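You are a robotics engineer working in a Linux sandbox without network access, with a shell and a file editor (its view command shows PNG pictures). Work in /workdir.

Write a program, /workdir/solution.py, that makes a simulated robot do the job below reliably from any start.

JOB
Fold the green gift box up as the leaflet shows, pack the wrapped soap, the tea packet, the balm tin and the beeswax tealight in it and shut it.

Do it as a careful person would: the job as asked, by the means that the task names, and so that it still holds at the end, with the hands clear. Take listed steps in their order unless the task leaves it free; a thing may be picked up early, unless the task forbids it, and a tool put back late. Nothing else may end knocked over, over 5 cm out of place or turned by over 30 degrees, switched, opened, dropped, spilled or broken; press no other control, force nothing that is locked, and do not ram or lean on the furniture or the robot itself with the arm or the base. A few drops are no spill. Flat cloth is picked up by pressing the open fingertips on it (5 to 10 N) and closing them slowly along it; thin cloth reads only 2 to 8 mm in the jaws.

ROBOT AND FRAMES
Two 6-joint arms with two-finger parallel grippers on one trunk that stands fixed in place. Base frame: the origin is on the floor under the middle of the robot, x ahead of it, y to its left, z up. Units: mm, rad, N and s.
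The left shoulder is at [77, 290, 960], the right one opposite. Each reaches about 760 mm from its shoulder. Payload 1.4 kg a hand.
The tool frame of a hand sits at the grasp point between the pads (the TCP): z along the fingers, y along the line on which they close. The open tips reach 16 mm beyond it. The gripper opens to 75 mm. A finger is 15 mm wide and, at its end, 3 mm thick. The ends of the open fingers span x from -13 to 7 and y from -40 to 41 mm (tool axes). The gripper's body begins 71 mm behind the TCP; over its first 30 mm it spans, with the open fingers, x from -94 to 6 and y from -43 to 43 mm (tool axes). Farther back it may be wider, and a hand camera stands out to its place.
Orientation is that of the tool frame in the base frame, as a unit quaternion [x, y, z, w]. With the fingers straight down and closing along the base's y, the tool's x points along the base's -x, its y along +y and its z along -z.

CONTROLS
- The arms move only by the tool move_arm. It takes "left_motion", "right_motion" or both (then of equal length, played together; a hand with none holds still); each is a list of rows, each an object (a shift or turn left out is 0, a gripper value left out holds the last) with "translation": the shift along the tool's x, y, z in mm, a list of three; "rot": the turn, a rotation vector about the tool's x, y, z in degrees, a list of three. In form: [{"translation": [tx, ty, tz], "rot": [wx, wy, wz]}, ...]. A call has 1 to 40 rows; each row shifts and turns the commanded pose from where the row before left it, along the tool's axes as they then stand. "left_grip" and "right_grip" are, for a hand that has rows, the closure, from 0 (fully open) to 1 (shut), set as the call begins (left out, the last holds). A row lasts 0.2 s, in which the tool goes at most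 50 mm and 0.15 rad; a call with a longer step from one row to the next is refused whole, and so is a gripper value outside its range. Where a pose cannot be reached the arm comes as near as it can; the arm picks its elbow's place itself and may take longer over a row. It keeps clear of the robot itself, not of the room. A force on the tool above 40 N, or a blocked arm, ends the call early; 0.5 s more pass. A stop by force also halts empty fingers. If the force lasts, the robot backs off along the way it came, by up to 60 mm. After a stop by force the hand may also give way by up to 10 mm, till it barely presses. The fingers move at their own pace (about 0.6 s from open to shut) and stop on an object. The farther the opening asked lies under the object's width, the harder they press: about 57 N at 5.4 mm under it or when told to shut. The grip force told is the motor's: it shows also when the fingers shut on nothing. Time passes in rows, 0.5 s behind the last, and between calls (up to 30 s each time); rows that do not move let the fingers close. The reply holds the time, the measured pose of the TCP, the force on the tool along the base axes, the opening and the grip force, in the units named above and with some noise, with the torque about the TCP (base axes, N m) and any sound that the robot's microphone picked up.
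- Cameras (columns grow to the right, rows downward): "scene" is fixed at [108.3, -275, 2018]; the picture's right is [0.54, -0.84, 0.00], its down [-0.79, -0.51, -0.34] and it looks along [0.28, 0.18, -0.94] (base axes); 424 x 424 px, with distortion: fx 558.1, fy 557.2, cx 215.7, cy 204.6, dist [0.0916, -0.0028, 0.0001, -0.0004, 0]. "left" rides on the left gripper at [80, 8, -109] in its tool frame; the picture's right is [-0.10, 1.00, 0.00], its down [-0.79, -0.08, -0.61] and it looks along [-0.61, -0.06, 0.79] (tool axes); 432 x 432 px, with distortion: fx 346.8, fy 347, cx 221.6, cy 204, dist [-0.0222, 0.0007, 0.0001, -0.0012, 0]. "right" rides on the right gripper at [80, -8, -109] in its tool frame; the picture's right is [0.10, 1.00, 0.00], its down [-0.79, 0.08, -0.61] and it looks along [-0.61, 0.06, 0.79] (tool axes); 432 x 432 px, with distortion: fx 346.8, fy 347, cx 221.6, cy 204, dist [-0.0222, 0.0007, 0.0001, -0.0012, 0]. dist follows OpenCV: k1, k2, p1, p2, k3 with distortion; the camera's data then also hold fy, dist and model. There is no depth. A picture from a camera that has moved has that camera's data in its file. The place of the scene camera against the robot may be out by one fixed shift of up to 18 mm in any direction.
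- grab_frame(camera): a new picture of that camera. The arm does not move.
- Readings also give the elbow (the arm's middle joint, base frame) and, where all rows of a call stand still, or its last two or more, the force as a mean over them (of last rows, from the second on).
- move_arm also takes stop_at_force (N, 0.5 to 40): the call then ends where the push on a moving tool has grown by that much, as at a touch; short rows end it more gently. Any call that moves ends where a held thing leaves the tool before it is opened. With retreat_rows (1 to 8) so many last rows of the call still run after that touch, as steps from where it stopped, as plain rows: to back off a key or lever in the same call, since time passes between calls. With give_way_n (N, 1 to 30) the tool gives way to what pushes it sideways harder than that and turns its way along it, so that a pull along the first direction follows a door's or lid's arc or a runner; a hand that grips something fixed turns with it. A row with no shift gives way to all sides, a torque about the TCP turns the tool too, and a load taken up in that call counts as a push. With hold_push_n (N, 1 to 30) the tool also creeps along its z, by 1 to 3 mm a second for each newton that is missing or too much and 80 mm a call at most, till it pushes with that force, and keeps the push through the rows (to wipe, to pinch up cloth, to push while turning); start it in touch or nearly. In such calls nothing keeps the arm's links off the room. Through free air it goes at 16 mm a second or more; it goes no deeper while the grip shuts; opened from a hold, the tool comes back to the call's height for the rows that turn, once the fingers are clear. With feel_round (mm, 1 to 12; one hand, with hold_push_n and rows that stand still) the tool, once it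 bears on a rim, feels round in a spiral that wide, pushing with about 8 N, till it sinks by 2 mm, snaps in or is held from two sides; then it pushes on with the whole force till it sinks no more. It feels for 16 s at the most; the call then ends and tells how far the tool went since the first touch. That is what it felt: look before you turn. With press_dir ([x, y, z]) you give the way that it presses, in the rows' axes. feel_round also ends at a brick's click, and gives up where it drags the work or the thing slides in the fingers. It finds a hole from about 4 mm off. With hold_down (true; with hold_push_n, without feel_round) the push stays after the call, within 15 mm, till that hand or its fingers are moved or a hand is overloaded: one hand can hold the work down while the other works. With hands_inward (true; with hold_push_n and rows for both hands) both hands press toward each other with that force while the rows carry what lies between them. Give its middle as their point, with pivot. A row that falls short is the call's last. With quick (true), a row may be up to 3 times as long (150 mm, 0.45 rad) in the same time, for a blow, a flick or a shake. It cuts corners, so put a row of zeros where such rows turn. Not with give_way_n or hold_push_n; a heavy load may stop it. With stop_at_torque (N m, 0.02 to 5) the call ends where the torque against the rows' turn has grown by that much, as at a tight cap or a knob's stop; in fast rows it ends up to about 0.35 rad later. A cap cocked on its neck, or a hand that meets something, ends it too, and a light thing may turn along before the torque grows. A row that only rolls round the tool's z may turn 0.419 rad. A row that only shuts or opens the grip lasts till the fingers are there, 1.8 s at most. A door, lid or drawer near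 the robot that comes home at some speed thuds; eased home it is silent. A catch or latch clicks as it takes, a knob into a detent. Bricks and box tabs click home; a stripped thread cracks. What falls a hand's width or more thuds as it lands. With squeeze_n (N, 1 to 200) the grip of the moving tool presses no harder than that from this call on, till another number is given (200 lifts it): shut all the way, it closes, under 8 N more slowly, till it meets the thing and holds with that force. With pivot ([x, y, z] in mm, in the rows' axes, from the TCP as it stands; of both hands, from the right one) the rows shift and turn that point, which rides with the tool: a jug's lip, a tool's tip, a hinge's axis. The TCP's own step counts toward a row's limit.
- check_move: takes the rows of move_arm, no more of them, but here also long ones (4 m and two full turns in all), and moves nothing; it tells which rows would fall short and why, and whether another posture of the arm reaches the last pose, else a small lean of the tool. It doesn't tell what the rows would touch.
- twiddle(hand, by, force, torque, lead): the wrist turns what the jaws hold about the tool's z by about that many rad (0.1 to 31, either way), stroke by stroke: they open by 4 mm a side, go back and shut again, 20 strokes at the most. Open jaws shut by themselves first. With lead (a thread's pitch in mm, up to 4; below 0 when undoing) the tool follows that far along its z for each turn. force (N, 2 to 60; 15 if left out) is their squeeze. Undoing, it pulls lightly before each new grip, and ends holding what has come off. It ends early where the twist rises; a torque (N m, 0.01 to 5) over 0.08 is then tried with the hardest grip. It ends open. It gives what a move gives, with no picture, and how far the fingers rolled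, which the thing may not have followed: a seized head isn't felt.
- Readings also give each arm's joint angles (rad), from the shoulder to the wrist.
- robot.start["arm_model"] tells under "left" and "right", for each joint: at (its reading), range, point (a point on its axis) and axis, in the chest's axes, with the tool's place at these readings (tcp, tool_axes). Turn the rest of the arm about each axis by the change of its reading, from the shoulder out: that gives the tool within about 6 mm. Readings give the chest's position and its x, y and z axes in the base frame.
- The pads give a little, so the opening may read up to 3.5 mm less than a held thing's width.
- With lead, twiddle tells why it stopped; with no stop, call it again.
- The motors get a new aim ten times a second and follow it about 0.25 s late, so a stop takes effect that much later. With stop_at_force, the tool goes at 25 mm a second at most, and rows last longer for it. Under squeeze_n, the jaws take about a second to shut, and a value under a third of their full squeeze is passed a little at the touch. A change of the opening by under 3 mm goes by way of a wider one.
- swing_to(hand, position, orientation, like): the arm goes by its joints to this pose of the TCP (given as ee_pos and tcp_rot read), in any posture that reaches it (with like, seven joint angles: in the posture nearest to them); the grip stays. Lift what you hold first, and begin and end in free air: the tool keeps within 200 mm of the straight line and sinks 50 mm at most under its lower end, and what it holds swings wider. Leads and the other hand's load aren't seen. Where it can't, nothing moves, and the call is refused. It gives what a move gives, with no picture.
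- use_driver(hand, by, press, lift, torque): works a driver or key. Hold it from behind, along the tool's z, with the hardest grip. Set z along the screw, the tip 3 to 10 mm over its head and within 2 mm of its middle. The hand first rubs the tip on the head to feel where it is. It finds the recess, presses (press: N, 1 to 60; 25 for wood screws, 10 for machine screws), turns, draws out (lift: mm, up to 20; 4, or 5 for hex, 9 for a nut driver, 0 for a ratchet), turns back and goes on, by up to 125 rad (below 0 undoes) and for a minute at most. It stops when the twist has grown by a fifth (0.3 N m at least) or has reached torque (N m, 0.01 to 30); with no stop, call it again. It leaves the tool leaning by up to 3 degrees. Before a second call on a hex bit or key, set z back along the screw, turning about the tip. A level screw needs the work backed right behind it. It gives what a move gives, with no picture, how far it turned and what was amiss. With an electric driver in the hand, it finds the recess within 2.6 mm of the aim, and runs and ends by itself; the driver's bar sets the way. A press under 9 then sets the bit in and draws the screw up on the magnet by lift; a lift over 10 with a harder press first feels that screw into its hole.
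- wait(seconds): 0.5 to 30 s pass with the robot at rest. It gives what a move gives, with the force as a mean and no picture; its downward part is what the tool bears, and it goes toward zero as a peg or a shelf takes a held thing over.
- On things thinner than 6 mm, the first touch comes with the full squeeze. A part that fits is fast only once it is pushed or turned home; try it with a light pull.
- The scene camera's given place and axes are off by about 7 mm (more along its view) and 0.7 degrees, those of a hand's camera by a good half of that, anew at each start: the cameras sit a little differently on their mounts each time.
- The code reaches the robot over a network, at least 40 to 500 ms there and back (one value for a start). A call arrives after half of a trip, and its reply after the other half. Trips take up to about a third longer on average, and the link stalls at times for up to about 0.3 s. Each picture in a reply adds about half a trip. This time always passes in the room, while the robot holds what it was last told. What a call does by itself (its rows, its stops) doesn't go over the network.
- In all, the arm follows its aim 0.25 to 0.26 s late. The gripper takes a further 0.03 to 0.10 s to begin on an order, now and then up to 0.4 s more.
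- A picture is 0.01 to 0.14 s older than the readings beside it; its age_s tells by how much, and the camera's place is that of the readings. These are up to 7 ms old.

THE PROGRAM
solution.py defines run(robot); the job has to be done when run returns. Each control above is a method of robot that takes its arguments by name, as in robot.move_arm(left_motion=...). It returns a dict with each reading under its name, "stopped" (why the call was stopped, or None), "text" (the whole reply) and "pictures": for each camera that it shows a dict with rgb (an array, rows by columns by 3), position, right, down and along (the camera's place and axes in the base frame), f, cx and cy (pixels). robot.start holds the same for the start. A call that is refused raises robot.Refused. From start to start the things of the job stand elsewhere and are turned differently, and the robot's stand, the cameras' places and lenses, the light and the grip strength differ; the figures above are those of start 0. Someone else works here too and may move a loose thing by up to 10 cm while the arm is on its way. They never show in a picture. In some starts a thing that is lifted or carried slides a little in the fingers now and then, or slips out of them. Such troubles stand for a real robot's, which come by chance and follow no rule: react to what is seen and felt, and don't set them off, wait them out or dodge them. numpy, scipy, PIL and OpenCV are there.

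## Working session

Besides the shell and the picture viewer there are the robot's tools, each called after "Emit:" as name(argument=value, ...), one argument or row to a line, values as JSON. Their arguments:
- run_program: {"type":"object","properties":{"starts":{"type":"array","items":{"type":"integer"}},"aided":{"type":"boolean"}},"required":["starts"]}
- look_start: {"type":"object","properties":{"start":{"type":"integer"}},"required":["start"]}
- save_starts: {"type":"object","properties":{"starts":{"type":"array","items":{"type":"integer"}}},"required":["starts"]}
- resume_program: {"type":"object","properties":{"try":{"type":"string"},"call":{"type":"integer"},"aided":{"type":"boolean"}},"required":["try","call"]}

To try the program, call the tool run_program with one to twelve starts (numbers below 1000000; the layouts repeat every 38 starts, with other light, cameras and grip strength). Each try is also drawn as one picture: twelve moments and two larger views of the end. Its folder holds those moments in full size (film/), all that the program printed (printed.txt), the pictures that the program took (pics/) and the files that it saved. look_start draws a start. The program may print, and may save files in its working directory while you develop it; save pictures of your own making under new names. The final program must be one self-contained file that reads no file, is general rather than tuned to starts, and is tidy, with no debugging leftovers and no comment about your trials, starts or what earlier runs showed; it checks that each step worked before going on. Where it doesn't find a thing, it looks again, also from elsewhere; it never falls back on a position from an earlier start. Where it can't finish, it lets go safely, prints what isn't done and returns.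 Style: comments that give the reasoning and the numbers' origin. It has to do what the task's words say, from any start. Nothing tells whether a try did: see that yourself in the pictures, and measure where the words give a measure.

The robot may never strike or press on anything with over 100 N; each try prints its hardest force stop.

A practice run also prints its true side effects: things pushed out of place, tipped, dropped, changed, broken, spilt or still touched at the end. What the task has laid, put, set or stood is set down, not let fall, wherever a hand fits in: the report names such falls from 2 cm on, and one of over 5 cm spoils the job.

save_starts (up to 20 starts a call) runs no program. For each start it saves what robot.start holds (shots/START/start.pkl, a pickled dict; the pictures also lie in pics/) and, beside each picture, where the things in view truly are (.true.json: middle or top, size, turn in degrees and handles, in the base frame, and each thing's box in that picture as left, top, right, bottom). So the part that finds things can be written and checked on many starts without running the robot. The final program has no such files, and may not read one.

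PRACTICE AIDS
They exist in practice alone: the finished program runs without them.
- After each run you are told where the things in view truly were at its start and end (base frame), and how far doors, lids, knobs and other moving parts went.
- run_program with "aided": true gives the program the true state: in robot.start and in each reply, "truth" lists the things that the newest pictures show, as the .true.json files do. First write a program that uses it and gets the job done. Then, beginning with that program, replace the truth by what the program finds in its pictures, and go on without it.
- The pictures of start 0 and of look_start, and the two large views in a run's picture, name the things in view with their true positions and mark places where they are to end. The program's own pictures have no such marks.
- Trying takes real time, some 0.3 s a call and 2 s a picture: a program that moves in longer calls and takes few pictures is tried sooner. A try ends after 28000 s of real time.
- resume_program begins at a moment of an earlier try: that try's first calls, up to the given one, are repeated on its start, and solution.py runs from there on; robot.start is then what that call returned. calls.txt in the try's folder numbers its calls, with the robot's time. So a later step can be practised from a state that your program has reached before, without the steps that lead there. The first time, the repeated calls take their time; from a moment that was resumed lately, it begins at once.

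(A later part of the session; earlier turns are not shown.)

```bash
cd /workdir; cat src/f_rig.py; cat src/j_shift.py
```

```text
# ---------------------------------------------------------------- moving

JAWS = 75.0  # the gripper's widest opening
ROOM_FRAME = Box(ZERO, 0)


def pointing_down(lean, toward=0, roll=0):
    """Tool axes with the fingers down, and then swung out by lean toward a heading."""
    return spin(toward) @ turn(EY * (180 - lean) * DEG) @ spin(roll)


HOME = {hand: Pose([290, 330 * SIDE[hand], 960], pointing_down(5), ZERO) for hand in HANDS}
ASIDE = {hand: Pose([240, 520 * SIDE[hand], 1000], pointing_down(5), ZERO) for hand in HANDS}  # lets the other arm reach across


def from_stand(points):
    """Distance to the robot's stand, which fills x < 165, |y| < 420, z < 860, and to the shoulders' posts on it."""
    x, y, z = points[..., 0], np.abs(points[..., 1]), points[..., 2]
    return np.minimum(np.linalg.norm(np.maximum([x - 165, y - 420, z - 860], 0), axis=0),
                      np.linalg.norm([x - 65, y - 300, np.maximum(z - 1000, 0)], axis=0) - 50)


def gift_gaps(balls, gift):
    return (gift.distance(balls[..., :3]) - balls[..., 3] - 3).min(-1)


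class Rig:
    """The robot, and what is known of the things before it."""

    def __init__(self, robot):
        self.robot, self.reply = robot, robot.start
        self.arms = {hand: Arm(hand, robot.start) for hand in HANDS}
        self.cameras = {hand: Camera(self.arms[hand], robot.start['pictures'][hand]) for hand in HANDS}
        self.room, self.gifts, self._box = Room(), {}, None
        self.tried = Counter()  # how often each step, and each way of doing one, has been tried
        self.expected = {}  # the angles that the step at hand should leave
        self.clicks = 0  # how many have been heard

    @property
    def box(self):
        return self._box

    @box.setter
    def box(self, box):
        """The gifts that are in the box move with it."""
        self.gifts = {name: Gift(name, box.at(*self._box.local(gift.p)), gift.yaw + box.yaw - self._box.yaw) if self.is_packed(gift) else gift
                      for name, gift in self.gifts.items()}
        self._box = box

    def is_packed(self, gift):
        return gift.p[2] > TABLE + CARD / 2 and (np.abs(self.box.local(gift.p)[:2]) < (66, 50)).all()

    def loose_gifts(self):
        return [gift for gift in self.gifts.values() if not self.is_packed(gift)]

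    def read(self, reply):
        self.reply = reply
        self.clicks += str(reply.get('heard')).count('click')
        for arm in self.arms.values():
            arm.read(reply)

    def run(self, targets, openings=None, **options):
        """Play joint targets on one arm or both; the shorter list waits at its end."""
        count, hitches = max(map(len, targets.values())), 0
        paths = {hand: path + path[-1:] * (count - len(path)) for hand, path in targets.items()}
        grips = {hand + '_grip': 1 - width / JAWS for hand, width in (openings or {}).items()}
        for hand in openings or {}:
            self.arms[hand].pinching = False
        while any(paths.values()):
            idle = {hand: np.r_[arm.aim, arm.lead] for hand, arm in self.arms.items() if hand not in paths and arm.lead.any()}
            rows = {hand + '_motion': self.arms[hand].rows(path[:40]) for hand, path in paths.items()}
            try:
                self.read(self.robot.move_arm(**rows, **grips, **options))
            except self.robot.Refused as refusal:
                self.recover_commands(paths)
                raise Trouble(refusal) from None
            stop = self.reply['stopped']
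            grips = grips if stop else {}
            hitch = re.search(r'row (\d+)', stop) if stop else re.search(r'out of reach.*?row (\d+)', self.reply['text'])
            done = min(int(hitch[1]), 40, max(map(len, paths.values()))) - 1 if hitch else 0 if stop else 40
            paths = {hand: path[done:] for hand, path in paths.items()}
            hitches += bool(stop or hitch)
            if stop:
                for arm in self.arms.values():
                    arm.forget_command(arm.trim * ('blocked' not in stop))
                if hitches > 2 or not self.is_harmless(stop, paths):
                    raise Stopped(stop.split(';')[0])
                # A stop takes the push off both hands; build it up again, and go on.
                paths.update({hand: [target] * len(next(iter(paths.values()))) for hand, target in idle.items()})
                paths = {hand: [path[0] * np.repeat([1, share], 6) for share in (0, 0.3, 0.6, 0.85)] + path
                         for hand, path in paths.items()}
            elif hitch:
                self.recover_commands(paths)
                if hitches > 2:
                    raise CutShort('the robot cut a move short')

    def is_harmless(self, stop, paths):
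        """Whether a stop came of a tap on the table, of stiff card at the goal, or of card passing between open jaws."""
        if 'held thing' in stop:
            return not any(arm.pinching for arm in self.arms.values())
        return all(np.linalg.norm(forward(hand, path[0][:6])[0] - self.arms[hand].read_p) < 14 for hand, path in paths.items())

    def recover_commands(self, hands):
        """Rows that were cut short leave the command unknown; a swing to where the hand is sets it anew."""
        for hand in hands:
            self.arms[hand].forget_command(self.arms[hand].trim)
            try:
                self.read(self.robot.swing_to(hand=hand, position=self.reply[hand + '_ee_pos'],
                                              orientation=self.reply[hand + '_tcp_rot'],
                                              like=self.reply[hand + '_joint angles']))
            except self.robot.Refused:
                pass

    def snap(self, hand, held=()):
        picture = self.robot.grab_frame(camera=hand)['pictures'][hand]
        view = View(self.cameras[hand], picture, self.arms[OTHER[hand]].balls_now())
        view.mask([*self.gifts.values(), *held])
        return view

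    def clearances(self, balls, gifts, cloud=None):
        """Room to spare (mm) between an arm and each kind of thing, for one set of balls or an array of sets.

        The stand and the mapped things are given 12 mm. Table and box count only when the box's cloud is given.
        """
        balls = np.delete(balls, np.s_[UPPER:UPPER + 5], -2)
        centres, radii = balls[..., :3], balls[..., 3]
        gaps = [np.minimum(from_stand(centres), self.room.distance(centres)) - 12]
        gaps[0][..., MOTOR] = np.minimum(gaps[0][..., MOTOR], centres[..., MOTOR, 2] - TABLE - 55)  # above the box's walls
        if cloud is not None:
            gaps += [centres[..., 2] - TABLE - 3, np.minimum(cloud.query(centres, distance_upper_bound=90)[0], 90) - 2]
        return [(gap - radii).min(-1) for gap in gaps] + [gift_gaps(balls, gift) for gift in gifts]

    def clearance(self, balls, gifts, cloud=None):
        return np.min(self.clearances(balls, gifts, cloud), 0)

    def route(self, hand, goal, opening, other=None):
        """Targets that take a hand to a pose through free air, and its balls along them.

        If the other arm's balls are given, the way leads round those too.
        """
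        arm = self.arms[hand]
        cloud = self.box and cKDTree(self.box.cloud())
        start, end, home = arm.aim, arm.target(goal)[:6], arm.target(HOME[hand])[:6]

        def raised(q, lift, drawn_in=0):
            p, tool = arm.true(q)[:2]
            for back in drawn_in + np.array([0, 30, 60, 100, -50]):
                above, slack = arm.solve(p + EZ * lift + unit((arm.origin - p) * [1, 1, 0]) * back, tool)[:2]
                if slack > 0.08:
                    return above
            return q

        def balls_at(q):
            p, tool, points, _ = arm.true(q)
            return np.vstack([arm.balls(p, tool, points, opening), np.c_[p + arm.load @ tool.T, [2] * len(arm.load)]])

        detours = [(30,), (70,), (140,), (220,), (50, 100), (110, 180)]
        best = (np.inf,)
        for stops in ([], *([raised(start, *detour), raised(end, *detour)] for detour in detours),
                      [raised(start, 90), home, raised(end, 90)], [home]):
            corners = [start, *stops, end]
            path = [target for a, b in zip(corners, corners[1:]) for target in arm.joint_line(a, b)]
            joints = [start] + [target[:6] for target in path]
            balls = np.array([balls_at(start)] + [balls_at(q) for a, b in zip(joints, joints[1:]) for q in blend(a, b, 2)])
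            gaps = self.clearances(balls, self.gifts.values(), cloud)
            gaps = np.array(gaps if other is None else gaps + [[ball_gap(own, other) - 12 for own in balls]])
            # A tight start or end excuses only the thing that is near there, and only close to that end.
            away = [np.linalg.norm(balls[..., :3] - balls[k, :, :3], axis=-1).max(1) for k in (0, -1)]
            wanted = np.minimum(np.minimum(gaps[:, :1] + 0.15 * away[0], gaps[:, -1:] + 0.15 * away[1]), 18) - 2
            lack = (np.maximum(wanted - gaps, 0).max(1) ** 2).sum()
            if lack < best[0] - 10 or not lack:
                best = lack, gaps, path, balls[::2]
            if not lack:
                break
        gaps = best[1]
        dbg_route(hand, best[0] ** 0.5, gaps, stops)  #DBG
        excused = np.minimum(gaps[:, 0], gaps[:, -1])
        if other is not None:
            excused[-1] = gaps[-1, 0]
        if (gaps.min(1) < np.minimum(excused, 0) - 6).any():
            raise Trouble('no free way for the %s hand' % hand)
        return best[2:]

    def travel(self, goals, openings=None, detour=True):
        """Take one hand or both to poses: at once if they keep clear of each other, else in turn."""
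        openings = openings or {}
        widths = {hand: max(arm.opening, openings.get(hand, 0)) for hand, arm in self.arms.items()}
        now = {hand: arm.balls_now() for hand, arm in self.arms.items()}
        paths, balls = {}, {hand: [now[hand]] for hand in HANDS}

        def go(first):
            for hand in goals:
                self.arms[hand].trim[:] = 0
            self.run({hand: [np.r_[self.arms[hand].aim, np.zeros(6)]] * waits(hand, first) + path
                      for hand, path in paths.items()}, openings)

        def waits(hand, first):
            return len(paths[first]) if first and hand != first else 0

        for hand, goal in goals.items():
            paths[hand], balls[hand] = self.route(hand, goal, widths[hand])
        wanted = max(12, min(30, *(ball_gap(balls['left'][k], balls['right'][k]) - 3 for k in (0, -1))))
        for first in (None, *goals):
            moments = range(sum(map(len, paths.values())) + 1)
            if all(ball_gap(*(balls[hand][np.clip(k - waits(hand, first), 0, len(balls[hand]) - 1)] for hand in HANDS))
                   >= wanted for k in moments):
                return go(first)
        for first in goals:
            try:
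                paths[first], there = self.route(first, goals[first], widths[first], now[OTHER[first]])
                for second in goals.keys() - {first}:
                    paths[second] = self.route(second, goals[second], widths[second], there[-1])[0]
            except Trouble:
                continue
            return go(first)
        dbg('  travel by way of home', detour)  #DBG
        if not detour:
            raise Trouble("the hands are in each other's way")
        self.travel(HOME, detour=False)
        self.travel(goals, openings, detour=False)

    def let_go(self):
        """Ease the fingers open, and draw low hands back the way they point. One that holds the card down goes last."""
        low = [arm for arm in self.arms.values() if arm.where(TIP)[2] < TABLE + 130]
        for arm in sorted(low, key=lambda arm: -arm.opening - arm.where(TIP)[2]):
            hand, pose = Hand(self, arm.hand), arm.pose()
            hand.untrim()
            with suppress(Trouble):  # a stop has taken the strain off as well
                hand.play([pose] * 3)
                # Springy card follows the jaws as they open.
                for _ in range(4 * (arm.opening > 1)):
                    hand.play([pose] * 3, min(arm.opening + 14, JAWS), squeeze_n=200)
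                    if self.reply[arm.hand + '_grip_force'] < 0.6 or arm.opening > JAWS - 2:
                        break
            for way in (unit(EZ - pose.axes[:, 2]), EZ):
                with suppress(Trouble):
                    hand.play([arm.pose().moved(way * 70 * f) for f in blend(0, 1, 6)])
                    break


class Hand:
    """An arm that is given poses, and tells places, in the frame of the thing it works on."""

    def __init__(self, rig, name, frame=ROOM_FRAME):
        self.rig, self.name, self.arm, self.frame = rig, name, rig.arms[name], frame

    def target(self, pose):
        return self.arm.target(pose.within(self.frame))

    def where(self, point):
        return (self.arm.where(point) - self.frame.p) @ self.frame.axes

    def play(self, poses, opening=None, **options):
        play_together({self: poses}, None if opening is None else {self.name: opening}, **options)

    def glide(self, goal, step=12):
        """Go to a pose in a straight line."""
        poses = self.arm.aimed_pose().line_to(goal.within(self.frame), step)
        self.rig.run({self.name: [self.arm.target(pose) for pose in poses]})

    def settle(self, goal, tolerance=1.5, tries=3):
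        settle_together({self: goal}, tolerance, tries)

    def pinch(self, pose, force):
        """Shut the jaws on something with a force (N), and tell how thick it is."""
        self.play([pose] * 7, 0, squeeze_n=force)
        self.arm.pinching = True
        return self.arm.opening

    def sag(self, pose):
        """How far (mm) under a pose the hand sinks if nothing meets its push."""
        target = self.target(pose)
        return forward(self.name, target[:6])[0][2] - forward(self.name, target[:6] + target[6:])[0][2]

    def untrim(self):
        self.arm.trim[:] = 0


def play_together(poses, openings=None, **options):
    targets = {hand.name: [hand.target(pose) for pose in path] for hand, path in poses.items()}
    next(iter(poses)).rig.run(targets, openings, **options)


def settle_together(goals, tolerance, tries):
    """Friction leaves the joints short of their aim; nudge them until the fingertips are within tolerance (mm)."""
    for _ in range(tries):
        moves = {}
        for hand, goal in goals.items():
            twisted = np.linalg.norm(turn_between(hand.arm.pose().axes, hand.frame.axes @ goal.axes)) > 0.005 * (tolerance + 1.5)
            miss = hand.where(TIP) - goal.p - goal.axes @ TIP
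            # Friction alone shows as up to about 8 N; beyond that the hand rests on something.
            resting = miss[2] > 0 and hand.arm.force[2] + sum(force[2] for _, force in goal.pushes) > 9
            if not resting and (twisted or np.linalg.norm(miss) > tolerance):
                hand.arm.correct(hand.target(goal))
                moves[hand] = [goal] * 2
        if not moves:
            return
        play_together(moves)

# ---------------------------------------------------------------- shifting the box

NEAR_ENOUGH = 25.0  # mm from its goal within which the box is left


def between(start, goal, f):
    return Box(start.p + (goal.p - start.p) * f, start.yaw + wrap(goal.yaw - start.yaw) * f, start.angles)


def stages(start, goal, count=3):
    return [between(start, goal, f) for f in np.linspace(0, 1, count)]


def shift_of(start, goal):
    """The farthest that either end of the box moves (mm)."""
    return max(np.linalg.norm(goal.at(0, y, 0) - start.at(0, y, 0)) for y in (-100, 230))


class Drag(Step):
    """Slide the card along with shut fingertips pressed on it: the pads hold better than the table does.

    Two hands can turn it too. One hand alone, near the middle, only draws it along.
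    """

    FORCE = 8.0
    OVERSHOOT = 1.22  # the card creeps under the pads, and follows about four fifths of the way
    meetings = [(k, k, 0) for k in (0, 1, 2, 4)]

    def __init__(self, box, hands):
        super().__init__(box, 'box')

        def pressing(rows, shortlist):
            spots = [(self.FORCE, x, y, CARD) for x in (-45, 0, 45) for y in rows if lies_flat(box, y)]
            return holding(spots, self.box.cloud(), shortlist)

        self.work = pressing((150, 190, 225) if hands == 2 else (20, 95), 30)
        self.help = pressing((-95, -30, 20), 100) if hands == 2 else None

    def perform(self, rig, plan, goal):
        holds = [Hold(rig, name, way) for name, way in ((plan.hand, plan.way), (OTHER[plan.hand], plan.other_way)) if way]
        rig.travel({**ASIDE, **{hold.name: hold.pose(50).within(rig.box) for hold in holds}}, dict.fromkeys(HANDS, 0))
        confirm_box(rig, plan.hand)
        start, leads = rig.box, {hold: ZERO for hold in holds}

        def spot(hold, f):
            return between(start, goal, f).at(*hold.spot)

        def play(steps):
            def pose(hold, f, height, press, pull):
                friction = unit(spot(hold, f + 0.01) - spot(hold, f) + 1e-9) * 0.5 * self.FORCE
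                return Pose(spot(hold, f) + EZ * height + leads[hold] * pull, between(start, goal, f).axes @ hold.axes,
                            hold.corner, friction * pull - EZ * self.FORCE * press)

            rig.run({hold.name: [hold.arm.target(pose(hold, *step)) for step in steps] for hold in holds})

        def misses(f):
            return np.array([spot(hold, f) - hold.arm.where(hold.corner) for hold in holds]) * [1, 1, 0]

        play([(0, height, 0, 0) for height in (38, 26, 16, 10, 6, 3, 0, -2)] + [(0, 0, press, 0) for press in (0.4, 0.8, 1)])
        at_first = misses(0)
        marks = blend(0, 1, int(shift_of(start, goal) / 7) + 2)
        for part in np.split(marks, range(10, len(marks), 10)) + [[1, 1, 1]] * 3:
            play([(f, 0, 1, 1) for f in part])
            behind = misses(part[-1]) - at_first
            dbg('  drag %.2f' % part[-1], *behind[:, :2])  #DBG
            if part[-1] == 1 and np.abs(behind).max() < 5:
                break
            leads = {hold: np.clip(leads[hold] + 0.7 * miss, -30, 30) for hold, miss in zip(holds, behind)}
        play([(1, 0, share, share ** 2) for share in (0.7, 0.4, 0.1)] + [(1, height, 0, 0) for height in (10, 30, 50, 70)])


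class Tow(Step):
    """Once the front wall is locked it is stiff enough to be a handle."""

    OVERSHOOT = 1.0

    def __init__(self, box):
        super().__init__(box, 'box')
        ways = list(product((0, -35, 35), FLIPS, (0, 15, -15, 30, -30)))
        self.work = Part(ways, [0.05 * abs(x) + 0.1 * abs(lean) for x, _, lean in ways],
                         [[self.pose(way, lift) for lift in (0, 60)] for way in ways], 30, self.box.cloud(family('front')))

    def pose(self, way, lift=0):
        return Pose([way[0], -65, 30 + lift], straddle(EY, *way[1:], 0))

    def perform(self, rig, plan, goal):
        hand, _ = self.take_up(rig, plan, self.pose(plan.way, 60), 30)
        grip, start = self.pose(plan.way), rig.box
        hand.settle(self.pose(plan.way, 45), 2.5)
        hand.glide(grip, 8)
        hand.settle(grip, 2)
        if not 4 < hand.pinch(grip, 30) < 14:
            if hand.arm.opening > 14 and rig.box.angles['back'] < 25:  # the inner wall has sprung out
                rig.box, rig.expected = rig.box.bent({'top': 80, 'inner': 60}), {'top': 80}
            raise Trouble('the front wall is not in the fingers')
        hand = Hand(rig, plan.hand)
        hand.play([grip.within(box) for box in stages(start, goal, int(shift_of(start, goal) / 10) + 3)])
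        hand.frame = goal
        hand.settle(grip, 3, 2)
        hand.play([self.pose(plan.way, lift) for lift in (0, 0, 0, 10, 25, 45, 65)], 30, squeeze_n=200)


def box_clearance(rig, boxes):
    """Room (mm) between the box at these places and the other things on the table."""
    cloud = Box(ZERO, 0, boxes[0].angles).cloud()
    return min(rig.room.distance(box.p + cloud @ box.axes.T).min() for box in boxes)


def ground_of(boxes):
    """Points of the box that are low enough to meet a gift, at all these places."""
    cloud = Box(ZERO, 0, boxes[0].angles).cloud()
    return np.vstack([box.p + cloud[cloud[:, 2] < 25] @ box.axes.T for box in boxes])


def gifts_in_the_way(rig, start, goal):
    """Loose gifts that the box would sweep along, or that would lie too near it at the goal."""
    sweep, there = ground_of(stages(start, goal, 7)[1:]), ground_of([goal])
    return [gift for gift in rig.loose_gifts()
            if gift.side_distance(sweep).min() < 12 or gift.side_distance(there).min() < 30]


def free_places(rig):
    """Other places, on a grid, to which the box can be slid without meeting anything that is mapped."""
    box, facing = rig.box, 180 * round(rig.box.yaw / 180)
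    least = min(20, box_clearance(rig, [box]))
    places = [Box((x, y), facing + yaw, box.angles)
              for x in np.arange(max(rig.room.near + 45, 310), 570, 30) for y in range(-300, 301, 50)
              for yaw in range(-30, 31, 15)]
    return [place for place in places if abs(place.at(0, 80, 0)[1]) < 210 and shift_of(box, place) > NEAR_ENOUGH
            and box_clearance(rig, [place]) >= 20 and box_clearance(rig, stages(box, place, 5)) >= least - 5]


def gifts_under(rig, plan):
    """Loose gifts that lie where a plan has the hands."""
    return [gift for gift in rig.loose_gifts() if plan.hand and gift_gaps(plan.balls, gift).min() < 3]


def best_place(rig, steps, floor):
    """The place for the box that suits the next step, and as many as may be of those after it; None if there is none.

    Each step that can be done there saves a shift of the box, and counts 8; a gift that has to make room costs 5.
    """
    def plan_at(place, step, least):
        # The box ends up to 12 mm beside the place that it was meant for.
        return step.plan(rig, [place], [], least) if step.stands(rig, place, 12) else NO_PLAN

    def attempt(place):
        return steps[0].label, *place.p, place.yaw

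    plans = {place: plan_at(place, steps[0], floor) for place in free_places(rig)}
    values = {place: min(plan.score, 6) - 0.01 * shift_of(rig.box, place) - 20 * rig.tried[attempt(place)]
              - 5 * len({*gifts_in_the_way(rig, rig.box, place), *gifts_under(rig, plan)})
              for place, plan in plans.items() if plan.hand}
    if not values:
        return None
    going = [place for place in values if plans[place].score > GOOD + 2]
    for step in steps[1:]:
        going = sorted(going, key=values.get, reverse=True)[:40]
        later = {place: plan_at(place, step, GOOD + 2).score for place in going}
        going = [place for place in going if later[place] > GOOD + 2]
        for place in going:
            values[place] += 8 + 0.3 * min(later[place], 4)
    place = max(values, key=values.get)
    dbg('best place', place.p[:2], place.yaw, '%.0f value %.0f' % (plans[place].score, values[place]), 'of', len(plans), len(values))  #DBG
    rig.tried[attempt(place)] += 1
    return place


def packing_place(rig):
    """The place where the box can be shut, and to which the fewest gifts have to be carried in two goes."""
    shut, trial = Shut(rig.box), copy(rig)
    scores = {place: shut.plan(rig, [place], [], GOOD + 2).score for place in free_places(rig) + [rig.box]}
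    in_the_way = {place: gifts_in_the_way(rig, rig.box, place) for place in scores if scores[place] > GOOD + 2}
    values = {place: 0.3 * min(scores[place], 8) - 0.01 * shift_of(rig.box, place) - 4 * (len(gifts) + (place is not rig.box))
              for place, gifts in in_the_way.items()}
    best = -np.inf, rig.box
    for place in sorted(values, key=values.get, reverse=True):
        if values[place] <= best[0]:
            break
        trial.box = place
        carries = [plan_carries(trial, gift, [berth(place, gift.name)])[0] for gift in rig.loose_gifts() if gift not in in_the_way[place]]
        value = values[place] - sum(np.interp(carry.score, (GOOD, GOOD + 1, 4), (5, 2, 0)) for carry in carries)
        best = max(best, (value, place), key=lambda entry: entry[0])
    dbg('best place', best[1].p[:2], best[1].yaw, '%.0f value %.0f' % (scores[best[1]], best[0]), 'for packing of', len(values))  #DBG
    return best[1]


def shift_box(rig, goal):
    """Take the box to a place, or as far toward it as the arms reach, in few pulls."""
    for _ in range(4):
        if shift_of(rig.box, goal) < NEAR_ENOUGH:
            return
        if not all(park(rig, gift.name, ground_of(stages(rig.box, goal, 7))) for gift in gifts_in_the_way(rig, rig.box, goal)):
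            return
        box = rig.box
        if is_locked(box):
            options = [(Tow(box), goal, 0)]
        else:
            options = [(Drag(box, 2), goal, 0), (Drag(box, 1), Box(goal.p, box.yaw, box.angles), 14)]
        pulls = [(step, between(box, end, f), cost + 20 * (1 - f)) for step, end, cost in options for f in (1, 0.6, 0.3)]
        pulls = [(step.plan(rig, stages(box, between(box, end, step.OVERSHOOT)), rig.loose_gifts()), step, end, cost)
                 for step, end, cost in pulls
                 if shift_of(box, end) > 15 and box_clearance(rig, [end]) > min(10, box_clearance(rig, [box]))]
        plan, step, end, _ = max(pulls, key=lambda pull: pull[0].score - pull[3], default=(NO_PLAN,) * 4)
        dbg('shift', plan[:4], 'to', getattr(end, 'p', 0), getattr(end, 'yaw', 0))  #DBG
        if plan.score < WORST:
            return
        step.perform(rig, plan, between(box, end, step.OVERSHOOT))
        rig.box = end
        check_box(rig)
```

```bash
cd /workdir; cat src/g_look.py src/h_plan.py
```

```text
# ---------------------------------------------------------------- looking

def viewpoint(rig, hand, points, opening, distances, dislike, other):
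    """The pose from which a hand's camera shows most of some points, with the other arm's balls at `other`.

    dislike gives a cost from the distance, the line of sight and the tool's axes.
    """
    arm, camera = rig.arms[hand], rig.cameras[hand]
    seat, seat_axes = camera.seat()
    sights = [(0, 0)] + list(product(range(0, 360, 30), (15, 30, 45, 55)))
    table = np.array([(distance, toward, 180 - tilt, roll) for distance in distances
                      for toward, tilt in sights for roll in range(0, 360, 20)], float)
    aimed = Rotation.from_euler('ZYZ', table[:, 1:], degrees=True).as_matrix()
    # The fingers fill the picture's lower middle, so the camera aims a little above them.
    axes = aimed @ turn(EX * (-9 if opening else -14) * DEG)
    eye, tool = points.mean(0) - aimed[..., 2] * table[:, :1], axes @ seat_axes.T
    p = eye - tool @ seat
    _, slack, joints, _ = arm.solve(p, tool)
    keep = slack > 0.1
    table, aimed, axes, eye, tool, p, slack, joints = (a[keep] for a in (table, aimed, axes, eye, tool, p, slack, joints))
    balls = arm.balls(p, tool, joints, opening)
    margin = np.minimum(rig.clearance(balls, rig.gifts.values(), rig.box and cKDTree(rig.box.cloud())) - 20, (slack - 0.1) * 120)
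    pixels = camera.pixels((points - eye[:, None]) @ axes)
    seen = camera.within(pixels)
    columns, rows = (pixels * seen[..., None]).astype(int).transpose(2, 0, 1)
    seen &= camera.hand_mask(opening)[rows, columns] == 0
    value = 40 * seen.mean(1) + np.minimum(margin, 10) - dislike(table[:, 0], aimed[..., 2], tool)
    best = (-np.inf, None)
    for k in np.argsort(-value):
        if value[k] <= best[0]:
            break
        if margin[k] > 0 and ball_gap(balls[k], other) > 45:
            rays, offsets = unit(points - eye[k]), other[:, :3] - eye[k]
            aside = (offsets ** 2).sum(1) - np.maximum(rays @ offsets.T, 0) ** 2
            hidden = seen[k] & (aside < (other[:, 3] + 20) ** 2).any(1)
            best = max(best, (value[k] - 40 * hidden.mean(), k))
    if best[1] is None:
        return None, None
    return Pose(p[best[1]], tool[best[1]], ZERO), balls[best[1]]


def tilt_of(sight):
    return np.arccos(np.clip(-sight[..., 2], -1, 1)) / DEG


def look(rig, points, distances, tilt, stereo=True):
    """Take a picture with each hand of its points, from about that tilt, both at once. The fingers are shut."""
    goals, sights = {}, []
    balls = {hand: rig.arms[hand].balls_at(rig.arms[hand].target(HOME[hand])[:6], 0) for hand in HANDS}
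    for hand in points:
        def dislike(distance, sight, tool):
            # Each hand keeps to its own side, and two lines of sight tell most when 50 degrees apart.
            cost = 0.04 * (distance - distances[0]) + 0.25 * np.abs(tilt_of(sight) - tilt) + 12 * np.maximum(SIDE[hand] * sight[:, 1] + 0.2, 0)
            return cost + sum(0.25 * np.maximum(50 - np.arccos(np.clip(sight @ before, -1, 1)) / DEG, 0) for before in sights)

        pose, there = viewpoint(rig, hand, points[hand], 0, distances, dislike, balls[OTHER[hand]])
        if pose:
            goals[hand], balls[hand] = pose, there
            sights += [unit(points[hand].mean(0) - pose.p - pose.axes @ rig.cameras[hand].seat()[0])] * stereo
    with suppress(CutShort):  # a picture from nearby does as well
        rig.travel({**HOME, **goals}, dict.fromkeys(goals, 0))
    return [rig.snap(hand) for hand in goals]


def patch(x, y, half):
    """Points over a square of the table."""
    return table_grid((x - half, y - half), (x + half + 1, y + half + 1), half / 3).reshape(-1, 3)


def survey(rig, shift):
    """Pictures of all the table that the arms can reach, in overlapping squares."""
    views = []
    for left, right in (((400, 380), (380, -380)), ((480, 500), (480, -250)), ((600, 330), (580, -330)),
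                        ((580, 130), (380, -130)), ((380, 130), (580, -130))):
        squares = {'left': patch(*left, 140) + shift, 'right': patch(*right, 140) + shift}
        views += look(rig, squares, (450, 520), 10, stereo=False)
    return views


def calibration_views(rig, hand):
    """Six pictures of the blank with the fingers open, from postures as unlike as may be."""
    rig.travel({OTHER[hand]: HOME[OTHER[hand]]})
    outline, views = rig.box.corners(), []
    for y, nearest in ((60, 420), (-40, 320), (170, 320), (60, 330), (0, 280), (130, 280)):
        def dislike(distance, sight, tool):
            alike = [np.arccos(np.clip(((tool * view.tool).sum((1, 2)) - 1) / 2, -1, 1)) / DEG for view in views]
            return 0.08 * (distance - nearest) + 0.4 * np.maximum(tilt_of(sight) - 35, 0) - 0.4 * np.min(alike + [0 * distance + 50], 0)

        points = outline[np.abs(rig.box.local(outline)[:, 1] - y) < 190]
        pose, _ = viewpoint(rig, hand, points, JAWS, nearest + np.array([0, 70, 150, 250]), dislike,
                            rig.arms[OTHER[hand]].balls_now())
        if pose:
            with suppress(CutShort):
                rig.travel({hand: pose}, {hand: JAWS})
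            views.append(rig.snap(hand))
    return views


def calibrate(rig, views, close):
    """Fit the arms' errors and the blank's place together. Gives the share of its edges that lie where they should.

    From far off the fit can lock on to wrong edges, so each arm is also begun from errors drawn at random.
    """
    spread, draws = np.r_[30, 30, 5, [1] * len(CREASES)], np.random.default_rng(0)

    def fit(box, errors, reaches, tips=()):
        for hand, arm in rig.arms.items():
            arm.errors = errors[hand]
        for view in views:
            view.slack = np.zeros(6)
        (box, _, share), = fit_boxes([(box, spread, views)], reaches, True, tips)
        return share, box, {hand: arm.errors for hand, arm in rig.arms.items()}

    best = 0, rig.box, dict.fromkeys(HANDS, np.zeros(18))
    for k, hand in enumerate(HANDS * 6):
        errors = {**best[2], hand: 0.7 * bool(k) * ERROR_SPREAD * draws.normal(size=18)}
        best = max(best, fit(rig.box, errors, (40, 40, 30, 30, 20, 15, 10, 6, 4, 3, 3)), key=lambda result: result[0])
    _, box, errors = fit(*best[1:], (6, 4, 3))
    for view in views:
        view.mask()
    share, rig.box, _ = fit(box, errors, (6, 4, 3, 3), [tip for own in close if own for tip in fingertips(own)])
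    return share


def get_bearings(rig):
    """Find the blank, calibrate the arms on it, and map the table and the gifts."""
    for shift in (ZERO, np.array([-50, 60, 0]), np.array([50, -60, 0])):
        wide = survey(rig, shift)
        rig.box, area = search_box(wide, Box([450, -100], 0), 400, range(0, 360, 10), 30)
        dbg('coarse', rig.box.p, rig.box.yaw, int(area))  #DBG
        if area < 40000:  # under half of the blank
            continue
        rig.room.assume(rig.box.p[0] + 140)
        close = [calibration_views(rig, hand) for hand in HANDS[::-1]]
        views = sum(close, wide)
        share = calibrate(rig, views, close)
        dbg('calibrated %.2f' % share, len(views))  #DBG
        if share > 0.62:  # a sound fit has 0.7 to 0.9 of its edges in place
            break
        for arm in rig.arms.values():
            arm.errors = np.zeros(18)
    else:
        raise Trouble('the flat box was not found')
    rig.box = Box(rig.box.p, rig.box.yaw)
    rig.room.find_edges(views)
    note_gifts(rig, GIFT_SHAPES, views)
    rig.room.find_things(views, wide, rig.box, rig.gifts.values())
    missing = [name for name in GIFT_SHAPES if name not in rig.gifts]
    for name in missing:
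        seek_gift(rig, name)
    if missing:
        rig.room.find_things(views, wide, rig.box, rig.gifts.values())


def note_gifts(rig, names, views, middle=None, reach=0):
    """Search views for gifts, about a place or all over the table, and note where they lie. False if none shows."""
    low, high = (rig.room.near, rig.room.right), (780, 560)
    if middle is not None:
        low, high = np.maximum(middle[:2] - reach, low), middle[:2] + reach
    gifts = find_gifts(names, views, low, high, rig.gifts.values(), 0 if middle is None else middle[2] - TABLE)
    dbg_found(names, gifts, len(views))  #DBG
    rig.gifts.update({gift.name: gift for gift in gifts})
    return bool(gifts)


def confirm_gift(rig, hand, gift):
    """Look at a gift from the hand that is over it, and note where it lies."""
    seen = trace_gift(rig.snap(hand), gift, rig.box)
    dbg_traced(gift, seen)  #DBG
    if seen:
        rig.gifts[gift.name] = seen
    return seen


def seek_gift(rig, name, last=None):
    """Look for a gift about where it last was, and then all over the table, from elsewhere each time."""
    rig.gifts.pop(name, None)
    if last is not None:
        for half in (90, 150):
            views = look(rig, dict.fromkeys(HANDS, patch(*last[:2], half)), (330, 400, 470), 10)
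            if note_gifts(rig, [name], views, last, half + 30):
                return
    for _ in range(3):
        rig.tried['survey'] += 1
        if note_gifts(rig, [name], survey(rig, spin(137 * rig.tried['survey']) @ EX * 65)):
            return
    raise Trouble('the %s was not found' % name)


def check_box(rig):
    """Look at the box and fit it anew. The creases in rig.expected have been worked, and should have those angles."""
    expected, views = rig.expected, []
    before = {name: rig.box.angles[name] for name in expected}
    moved = [kin for name in expected for kin in family(name)]
    # A step may have worked, or not at all, or halfway.
    outcomes = [rig.box.bent({name: angle + (before[name] - angle) * f for name, angle in expected.items()})
                for f in (0, 0.5, 1)[:3 if expected else 1]]
    guess = outcomes[0]
    for nearest, tilt in ((330, 35), (440, 20), (380, 45)):
        points = np.vstack([guess.corners()] + [guess.corners([name]) for name in moved] * 3)
        views = views[-2:] + look(rig, dict.fromkeys(HANDS, points), (nearest, nearest + 70, nearest + 150), tilt)
        if not views:
            continue
        box, spread, share = measure_box(views, guess, before)
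        for outcome in outcomes:
            if share < 0.65:  # it may have slid, or someone may have moved it by up to 10 cm
                found = search_box(views, outcome, 150, guess.yaw + np.arange(-48, 49, 6), 0)[0]
                box, spread, share = max((box, spread, share), measure_box(views, found, before), key=lambda fit: fit[2])
        dbg_box(rig, box, spread, share)  #DBG
        if share > 0.45:
            guess = box
            if share > 0.6 and all(spread[3 + CREASES.index(name)] < 3 for name in expected if name not in ['top'] + hidden_creases(box)):
                break
    if share <= 0.45:
        raise Trouble('the box does not look as it should')
    rig.box, rig.expected = box, {}


def spot_box(rig, hand, held=()):
    """The box as one hand's camera now sees it past what the hand holds, or None if it is not where it was."""
    view = rig.snap(hand, held)
    spread = np.r_[3, 3, 1, [2] * len(CREASES)]
    (box, _, share), = fit_boxes([(rig.box, spread, [view])], (24, 20) * len(held) + (14, 8, 5, 4))
    dbg('  confirm %.2f' % share, rig.box.local(box.p), '%.1f' % (box.yaw - rig.box.yaw), len(view.edges(box, 4)[0]))  #DBG
    # A box in its place has over half of its edges there. A handful of edges tells nothing.
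    if share >= 0.3 or len(view.edges(box, 4)[0]) <= 25:
        return Box(box.p, box.yaw, rig.box.angles)
    return None


def confirm_box(rig, hand):
    """Just before touching the box, see that it is still there, and take this arm's own word for where."""
    box = spot_box(rig, hand)
    if not box:
        raise Trouble('the box has been moved')
    rig.box = box

# ---------------------------------------------------------------- choosing how to do a step

AMPLE = 15.0  # mm of clearance beyond which more is no better
# A plan's score is the worth of its tightest clearance, less its costs. Above GOOD
# only the safety margins are touched; under WORST the hands would meet something.
GOOD, WORST = -9.0, -22.0
Plan = namedtuple('Plan', 'score hand way other_way balls')
NO_PLAN = Plan(-40.0, None, None, None, None)


def worth(margin):
    """What a clearance counts for; eating into the safety margins counts three times."""
    return np.minimum(margin, AMPLE) + 2 * np.minimum(margin, 0)


class Part:
    """One hand's part in a step: the ways to do it, each with a cost and key poses in the box's frame.

    The hand is to keep clear of the cloud, and to be able to press down with `need` (N),
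    and to give the `last_push` (a force) at its last key pose.
    """

    def __init__(self, ways, costs, keys, opening, cloud, need=None, shortlist=40, last_push=None):
        self.ways, self.costs, self.opening, self.shortlist = ways, np.array(costs), opening, shortlist
        self.last_push = last_push
        self.p, self.axes = (np.array([[getattr(pose, field) for pose in row] for row in keys]) for field in ('p', 'axes'))
        self.need = None if need is None else np.broadcast_to(need, len(ways))
        balls = np.vstack([hand_balls('left', opening)[~ENDS], hand_balls('right', opening)[8]])
        centres = balls[:, :3] @ np.swapaxes(self.axes, -1, -2) + self.p[..., None, :]
        gaps = np.minimum(centres[..., 2] - 3, cKDTree(cloud).query(centres, distance_upper_bound=52)[0] - 2)
        self.margins = (gaps - balls[:, 3]).min((1, 2))

    def reach(self, rig, hand, boxes, ways):
        """Poses, joints, margins and costs of some ways with the box at these places, as far as the arm alone tells."""
        p = np.concatenate([box.p + self.p[ways] @ box.axes.T for box in boxes], 1)
        axes = np.concatenate([box.axes @ self.axes[ways] for box in boxes], 1)
        _, slack, points, joint_axes = rig.arms[hand].solve(p, axes)
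        margins, costs = np.minimum(self.margins[ways], (slack.min(1) - 0.08) * 120), self.costs[ways]
        tips = p + axes @ TIP
        if self.need is not None:
            margins = np.minimum(margins, rig.room.inside(tips).min(1) - 5)
            costs = costs + 40 * np.maximum(0, 1 - strongest_press(tips, points, joint_axes, EZ).min(1) / self.need[ways])
        if self.last_push is not None:
            share = strongest_press(tips[:, -1], points[:, -1], joint_axes[:, -1], boxes[-1].axes @ self.last_push)
            costs = costs + 30 * np.maximum(0, 1 - share)
        return p, axes, points, margins, costs

    def rate(self, rig, hand, boxes, gifts):
        """The most promising ways, with their margins, costs and balls."""
        ways = np.nonzero(self.margins > -8)[0]
        p, axes, points, margins, costs = self.reach(rig, hand, boxes, ways)
        best = np.argsort(costs - worth(margins))
        best = best[margins[best] > -8][:self.shortlist]
        balls = rig.arms[hand].balls(p[best], axes[best], points[best], self.opening)
        margins = np.minimum(margins[best], rig.clearance(balls, gifts).min(1))
        if self.need is not None:  # a pressing hand's command lies lower, and nearer the stand
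            sunk = balls[..., :MOTOR + 1, :] - [10, 0, 40, 0]
            margins = np.minimum(margins, (from_stand(sunk[..., :3]) - sunk[..., 3] - 12).min((1, 2)))
        return [self.ways[k] for k in ways[best]], margins, costs[best], balls


def low_corner(axes):
    """x of that corner of a fingertip which meets a level surface first."""
    return -5 * np.clip(axes[2, 0] / 0.1, -1, 1)


# How a holding hand may lean, toward which heading, and rolled by how much.
STANCES = list(product((10, 18, 25, 32, 40, 48), range(0, 360, 30), (0, 45, -45, 90, -90)))
STANCE_AXES = [pointing_down(*stance) for stance in STANCES]


def holding(spots, cloud, shortlist=300):
    """The part of a hand that presses the card down, on one of some spots given as (need, x, y, z)."""
    ways = [(spot[1:], k) for spot in spots for k in range(len(STANCES))]
    needs = np.repeat([spot[0] for spot in spots], len(STANCES))
    costs = 0.05 * np.array([STANCES[k][0] for _, k in ways]) + 40 * np.maximum(0, 1 - Hold.FORCE / needs)
    keys = [[Pose((x, y, z + lift), STANCE_AXES[k]) for lift in (0, 50)] for (x, y, z), k in ways]
    return Part(ways, costs, keys, 0, cloud, np.minimum(needs, Hold.FORCE), shortlist)


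class Hold(Hand):
    """A hand that presses the card on the table with its shut fingertips."""

    FORCE = 20.0

    def __init__(self, rig, name, way, force=FORCE):
        super().__init__(rig, name, rig.box)
        self.spot, self.axes, self.force = np.array(way[0], float), STANCE_AXES[way[1]], force
        self.corner = np.array([low_corner(self.axes), 0, 16])

    def pose(self, height, share=0):
        return Pose(self.spot + EZ * height, self.axes, self.corner, -EZ * self.force * share)

    def landing(self):
        return [self.pose(height) for height in (38, 26, 16, 10, 6, 3, 0, -2)]

    def press(self):
        poses = self.landing()
        while True:
            try:
                return self.play(poses + [self.pose(0, share) for share in blend(0, 1, 5)])
            except Stopped:  # the arm counts as blocked a little sooner in some postures
                poses, self.force = [], 0.8 * self.force
                if self.force < 10:
                    raise

    def release(self):
        self.play([self.pose(0, share) for share in (0.6, 0.3, 0)] + [self.pose(height) for height in (10, 30, 50)])


class Step:
    """Something done to the box by a working hand, mostly with the other one's help.

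    A step is laid out in the box's own frame, so it can be tried for size wherever the box may stand.
    """

    help = None  # the other hand's part
    # Key poses of the helper and of the worker that must clear each other, and how far the former is sunk.
    meetings = ((0, slice(None), 0), (0, slice(None), 40), (1, 0, 0))
    footing = ()  # places that must have the table under them

    def __init__(self, box, name):
        self.box, self.name, self.label = Box(ZERO, 0, box.angles), name, (type(self).__name__, name)

    def mismatch(self, way, other_ways):
        """Cost of combining a way with each of the helper's."""
        return 0

    def stands(self, rig, box, margin=0):
        return all(rig.room.inside(box.at(*point)) > margin for point in self.footing)

    def plan(self, rig, boxes, gifts, floor=NO_PLAN.score):
        """The best pair of ways above a floor, with the box at these places. Ways tried before count less."""
        best = NO_PLAN._replace(score=floor)
        for hand in HANDS * self.stands(rig, boxes[0]):
            ways, margins, costs, balls = self.work.rate(rig, hand, boxes, gifts)
            costs = costs + [5 * rig.tried[self.label, hand, way] for way in ways]
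            helper = None
            for k in np.argsort(costs - worth(margins)):
                if worth(margins[k]) - costs[k] <= best.score:
                    break
                if not self.help:
                    best = Plan(worth(margins[k]) - costs[k], hand, ways[k], None, balls[k])
                    break
                helper = helper or self.help.rate(rig, OTHER[hand], boxes, gifts)
                other_ways, other_margins, other_costs, other_balls = helper
                if not other_ways:
                    break
                cost = costs[k] + other_costs + self.mismatch(ways[k], other_ways)
                margin = np.minimum(other_margins, margins[k])
                order = np.argsort(cost - worth(margin))
                for some in np.split(order, range(20, len(order), 20)):
                    if worth(margin[some[0]]) - cost[some[0]] <= best.score:
                        break
                    # The robot judges arms by their commands, and a pressing hand's lies some 40 mm lower.
                    gaps = [self.gaps(other_balls[some, theirs] - [0, 0, sunk, 0], balls[k, own]) - 12
                            for theirs, own, sunk in self.meetings]
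                    scores = worth(np.minimum(margin[some], np.min(gaps, 0))) - cost[some]
                    if scores.max() > best.score:
                        j = some[scores.argmax()]
                        best = Plan(scores.max(), hand, ways[k], other_ways[j], np.vstack([balls[k], other_balls[j]]))
        return best if best.hand else NO_PLAN

    @staticmethod
    def gaps(sets, balls):
        """Gap between some balls and each of several sets. Neighbours overlap, so the outermost will do."""
        sets, balls = sets[..., OUTERMOST, :], balls[..., OUTERMOST, :].reshape(-1, 4)
        nearest = (cdist(sets[..., :3].reshape(-1, 3), balls[:, :3]) - balls[:, 3]).min(1)
        return (nearest.reshape(len(sets), -1) - sets[..., 3]).min(1)

    def take_up(self, rig, plan, hover, opening):
        """Bring the hands over their places, look once more, and have the helper hold the card down."""
        other = OTHER[plan.hand]
        waiting = Hold(rig, other, plan.other_way).pose(50).within(rig.box) if self.help else ASIDE[other]
        rig.travel({plan.hand: hover.within(rig.box), other: waiting}, {plan.hand: opening, other: 0})
        confirm_box(rig, plan.hand)
        hold = self.help and Hold(rig, other, plan.other_way)
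        if hold:
            hold.press()
        return Hand(rig, plan.hand, rig.box), hold
```

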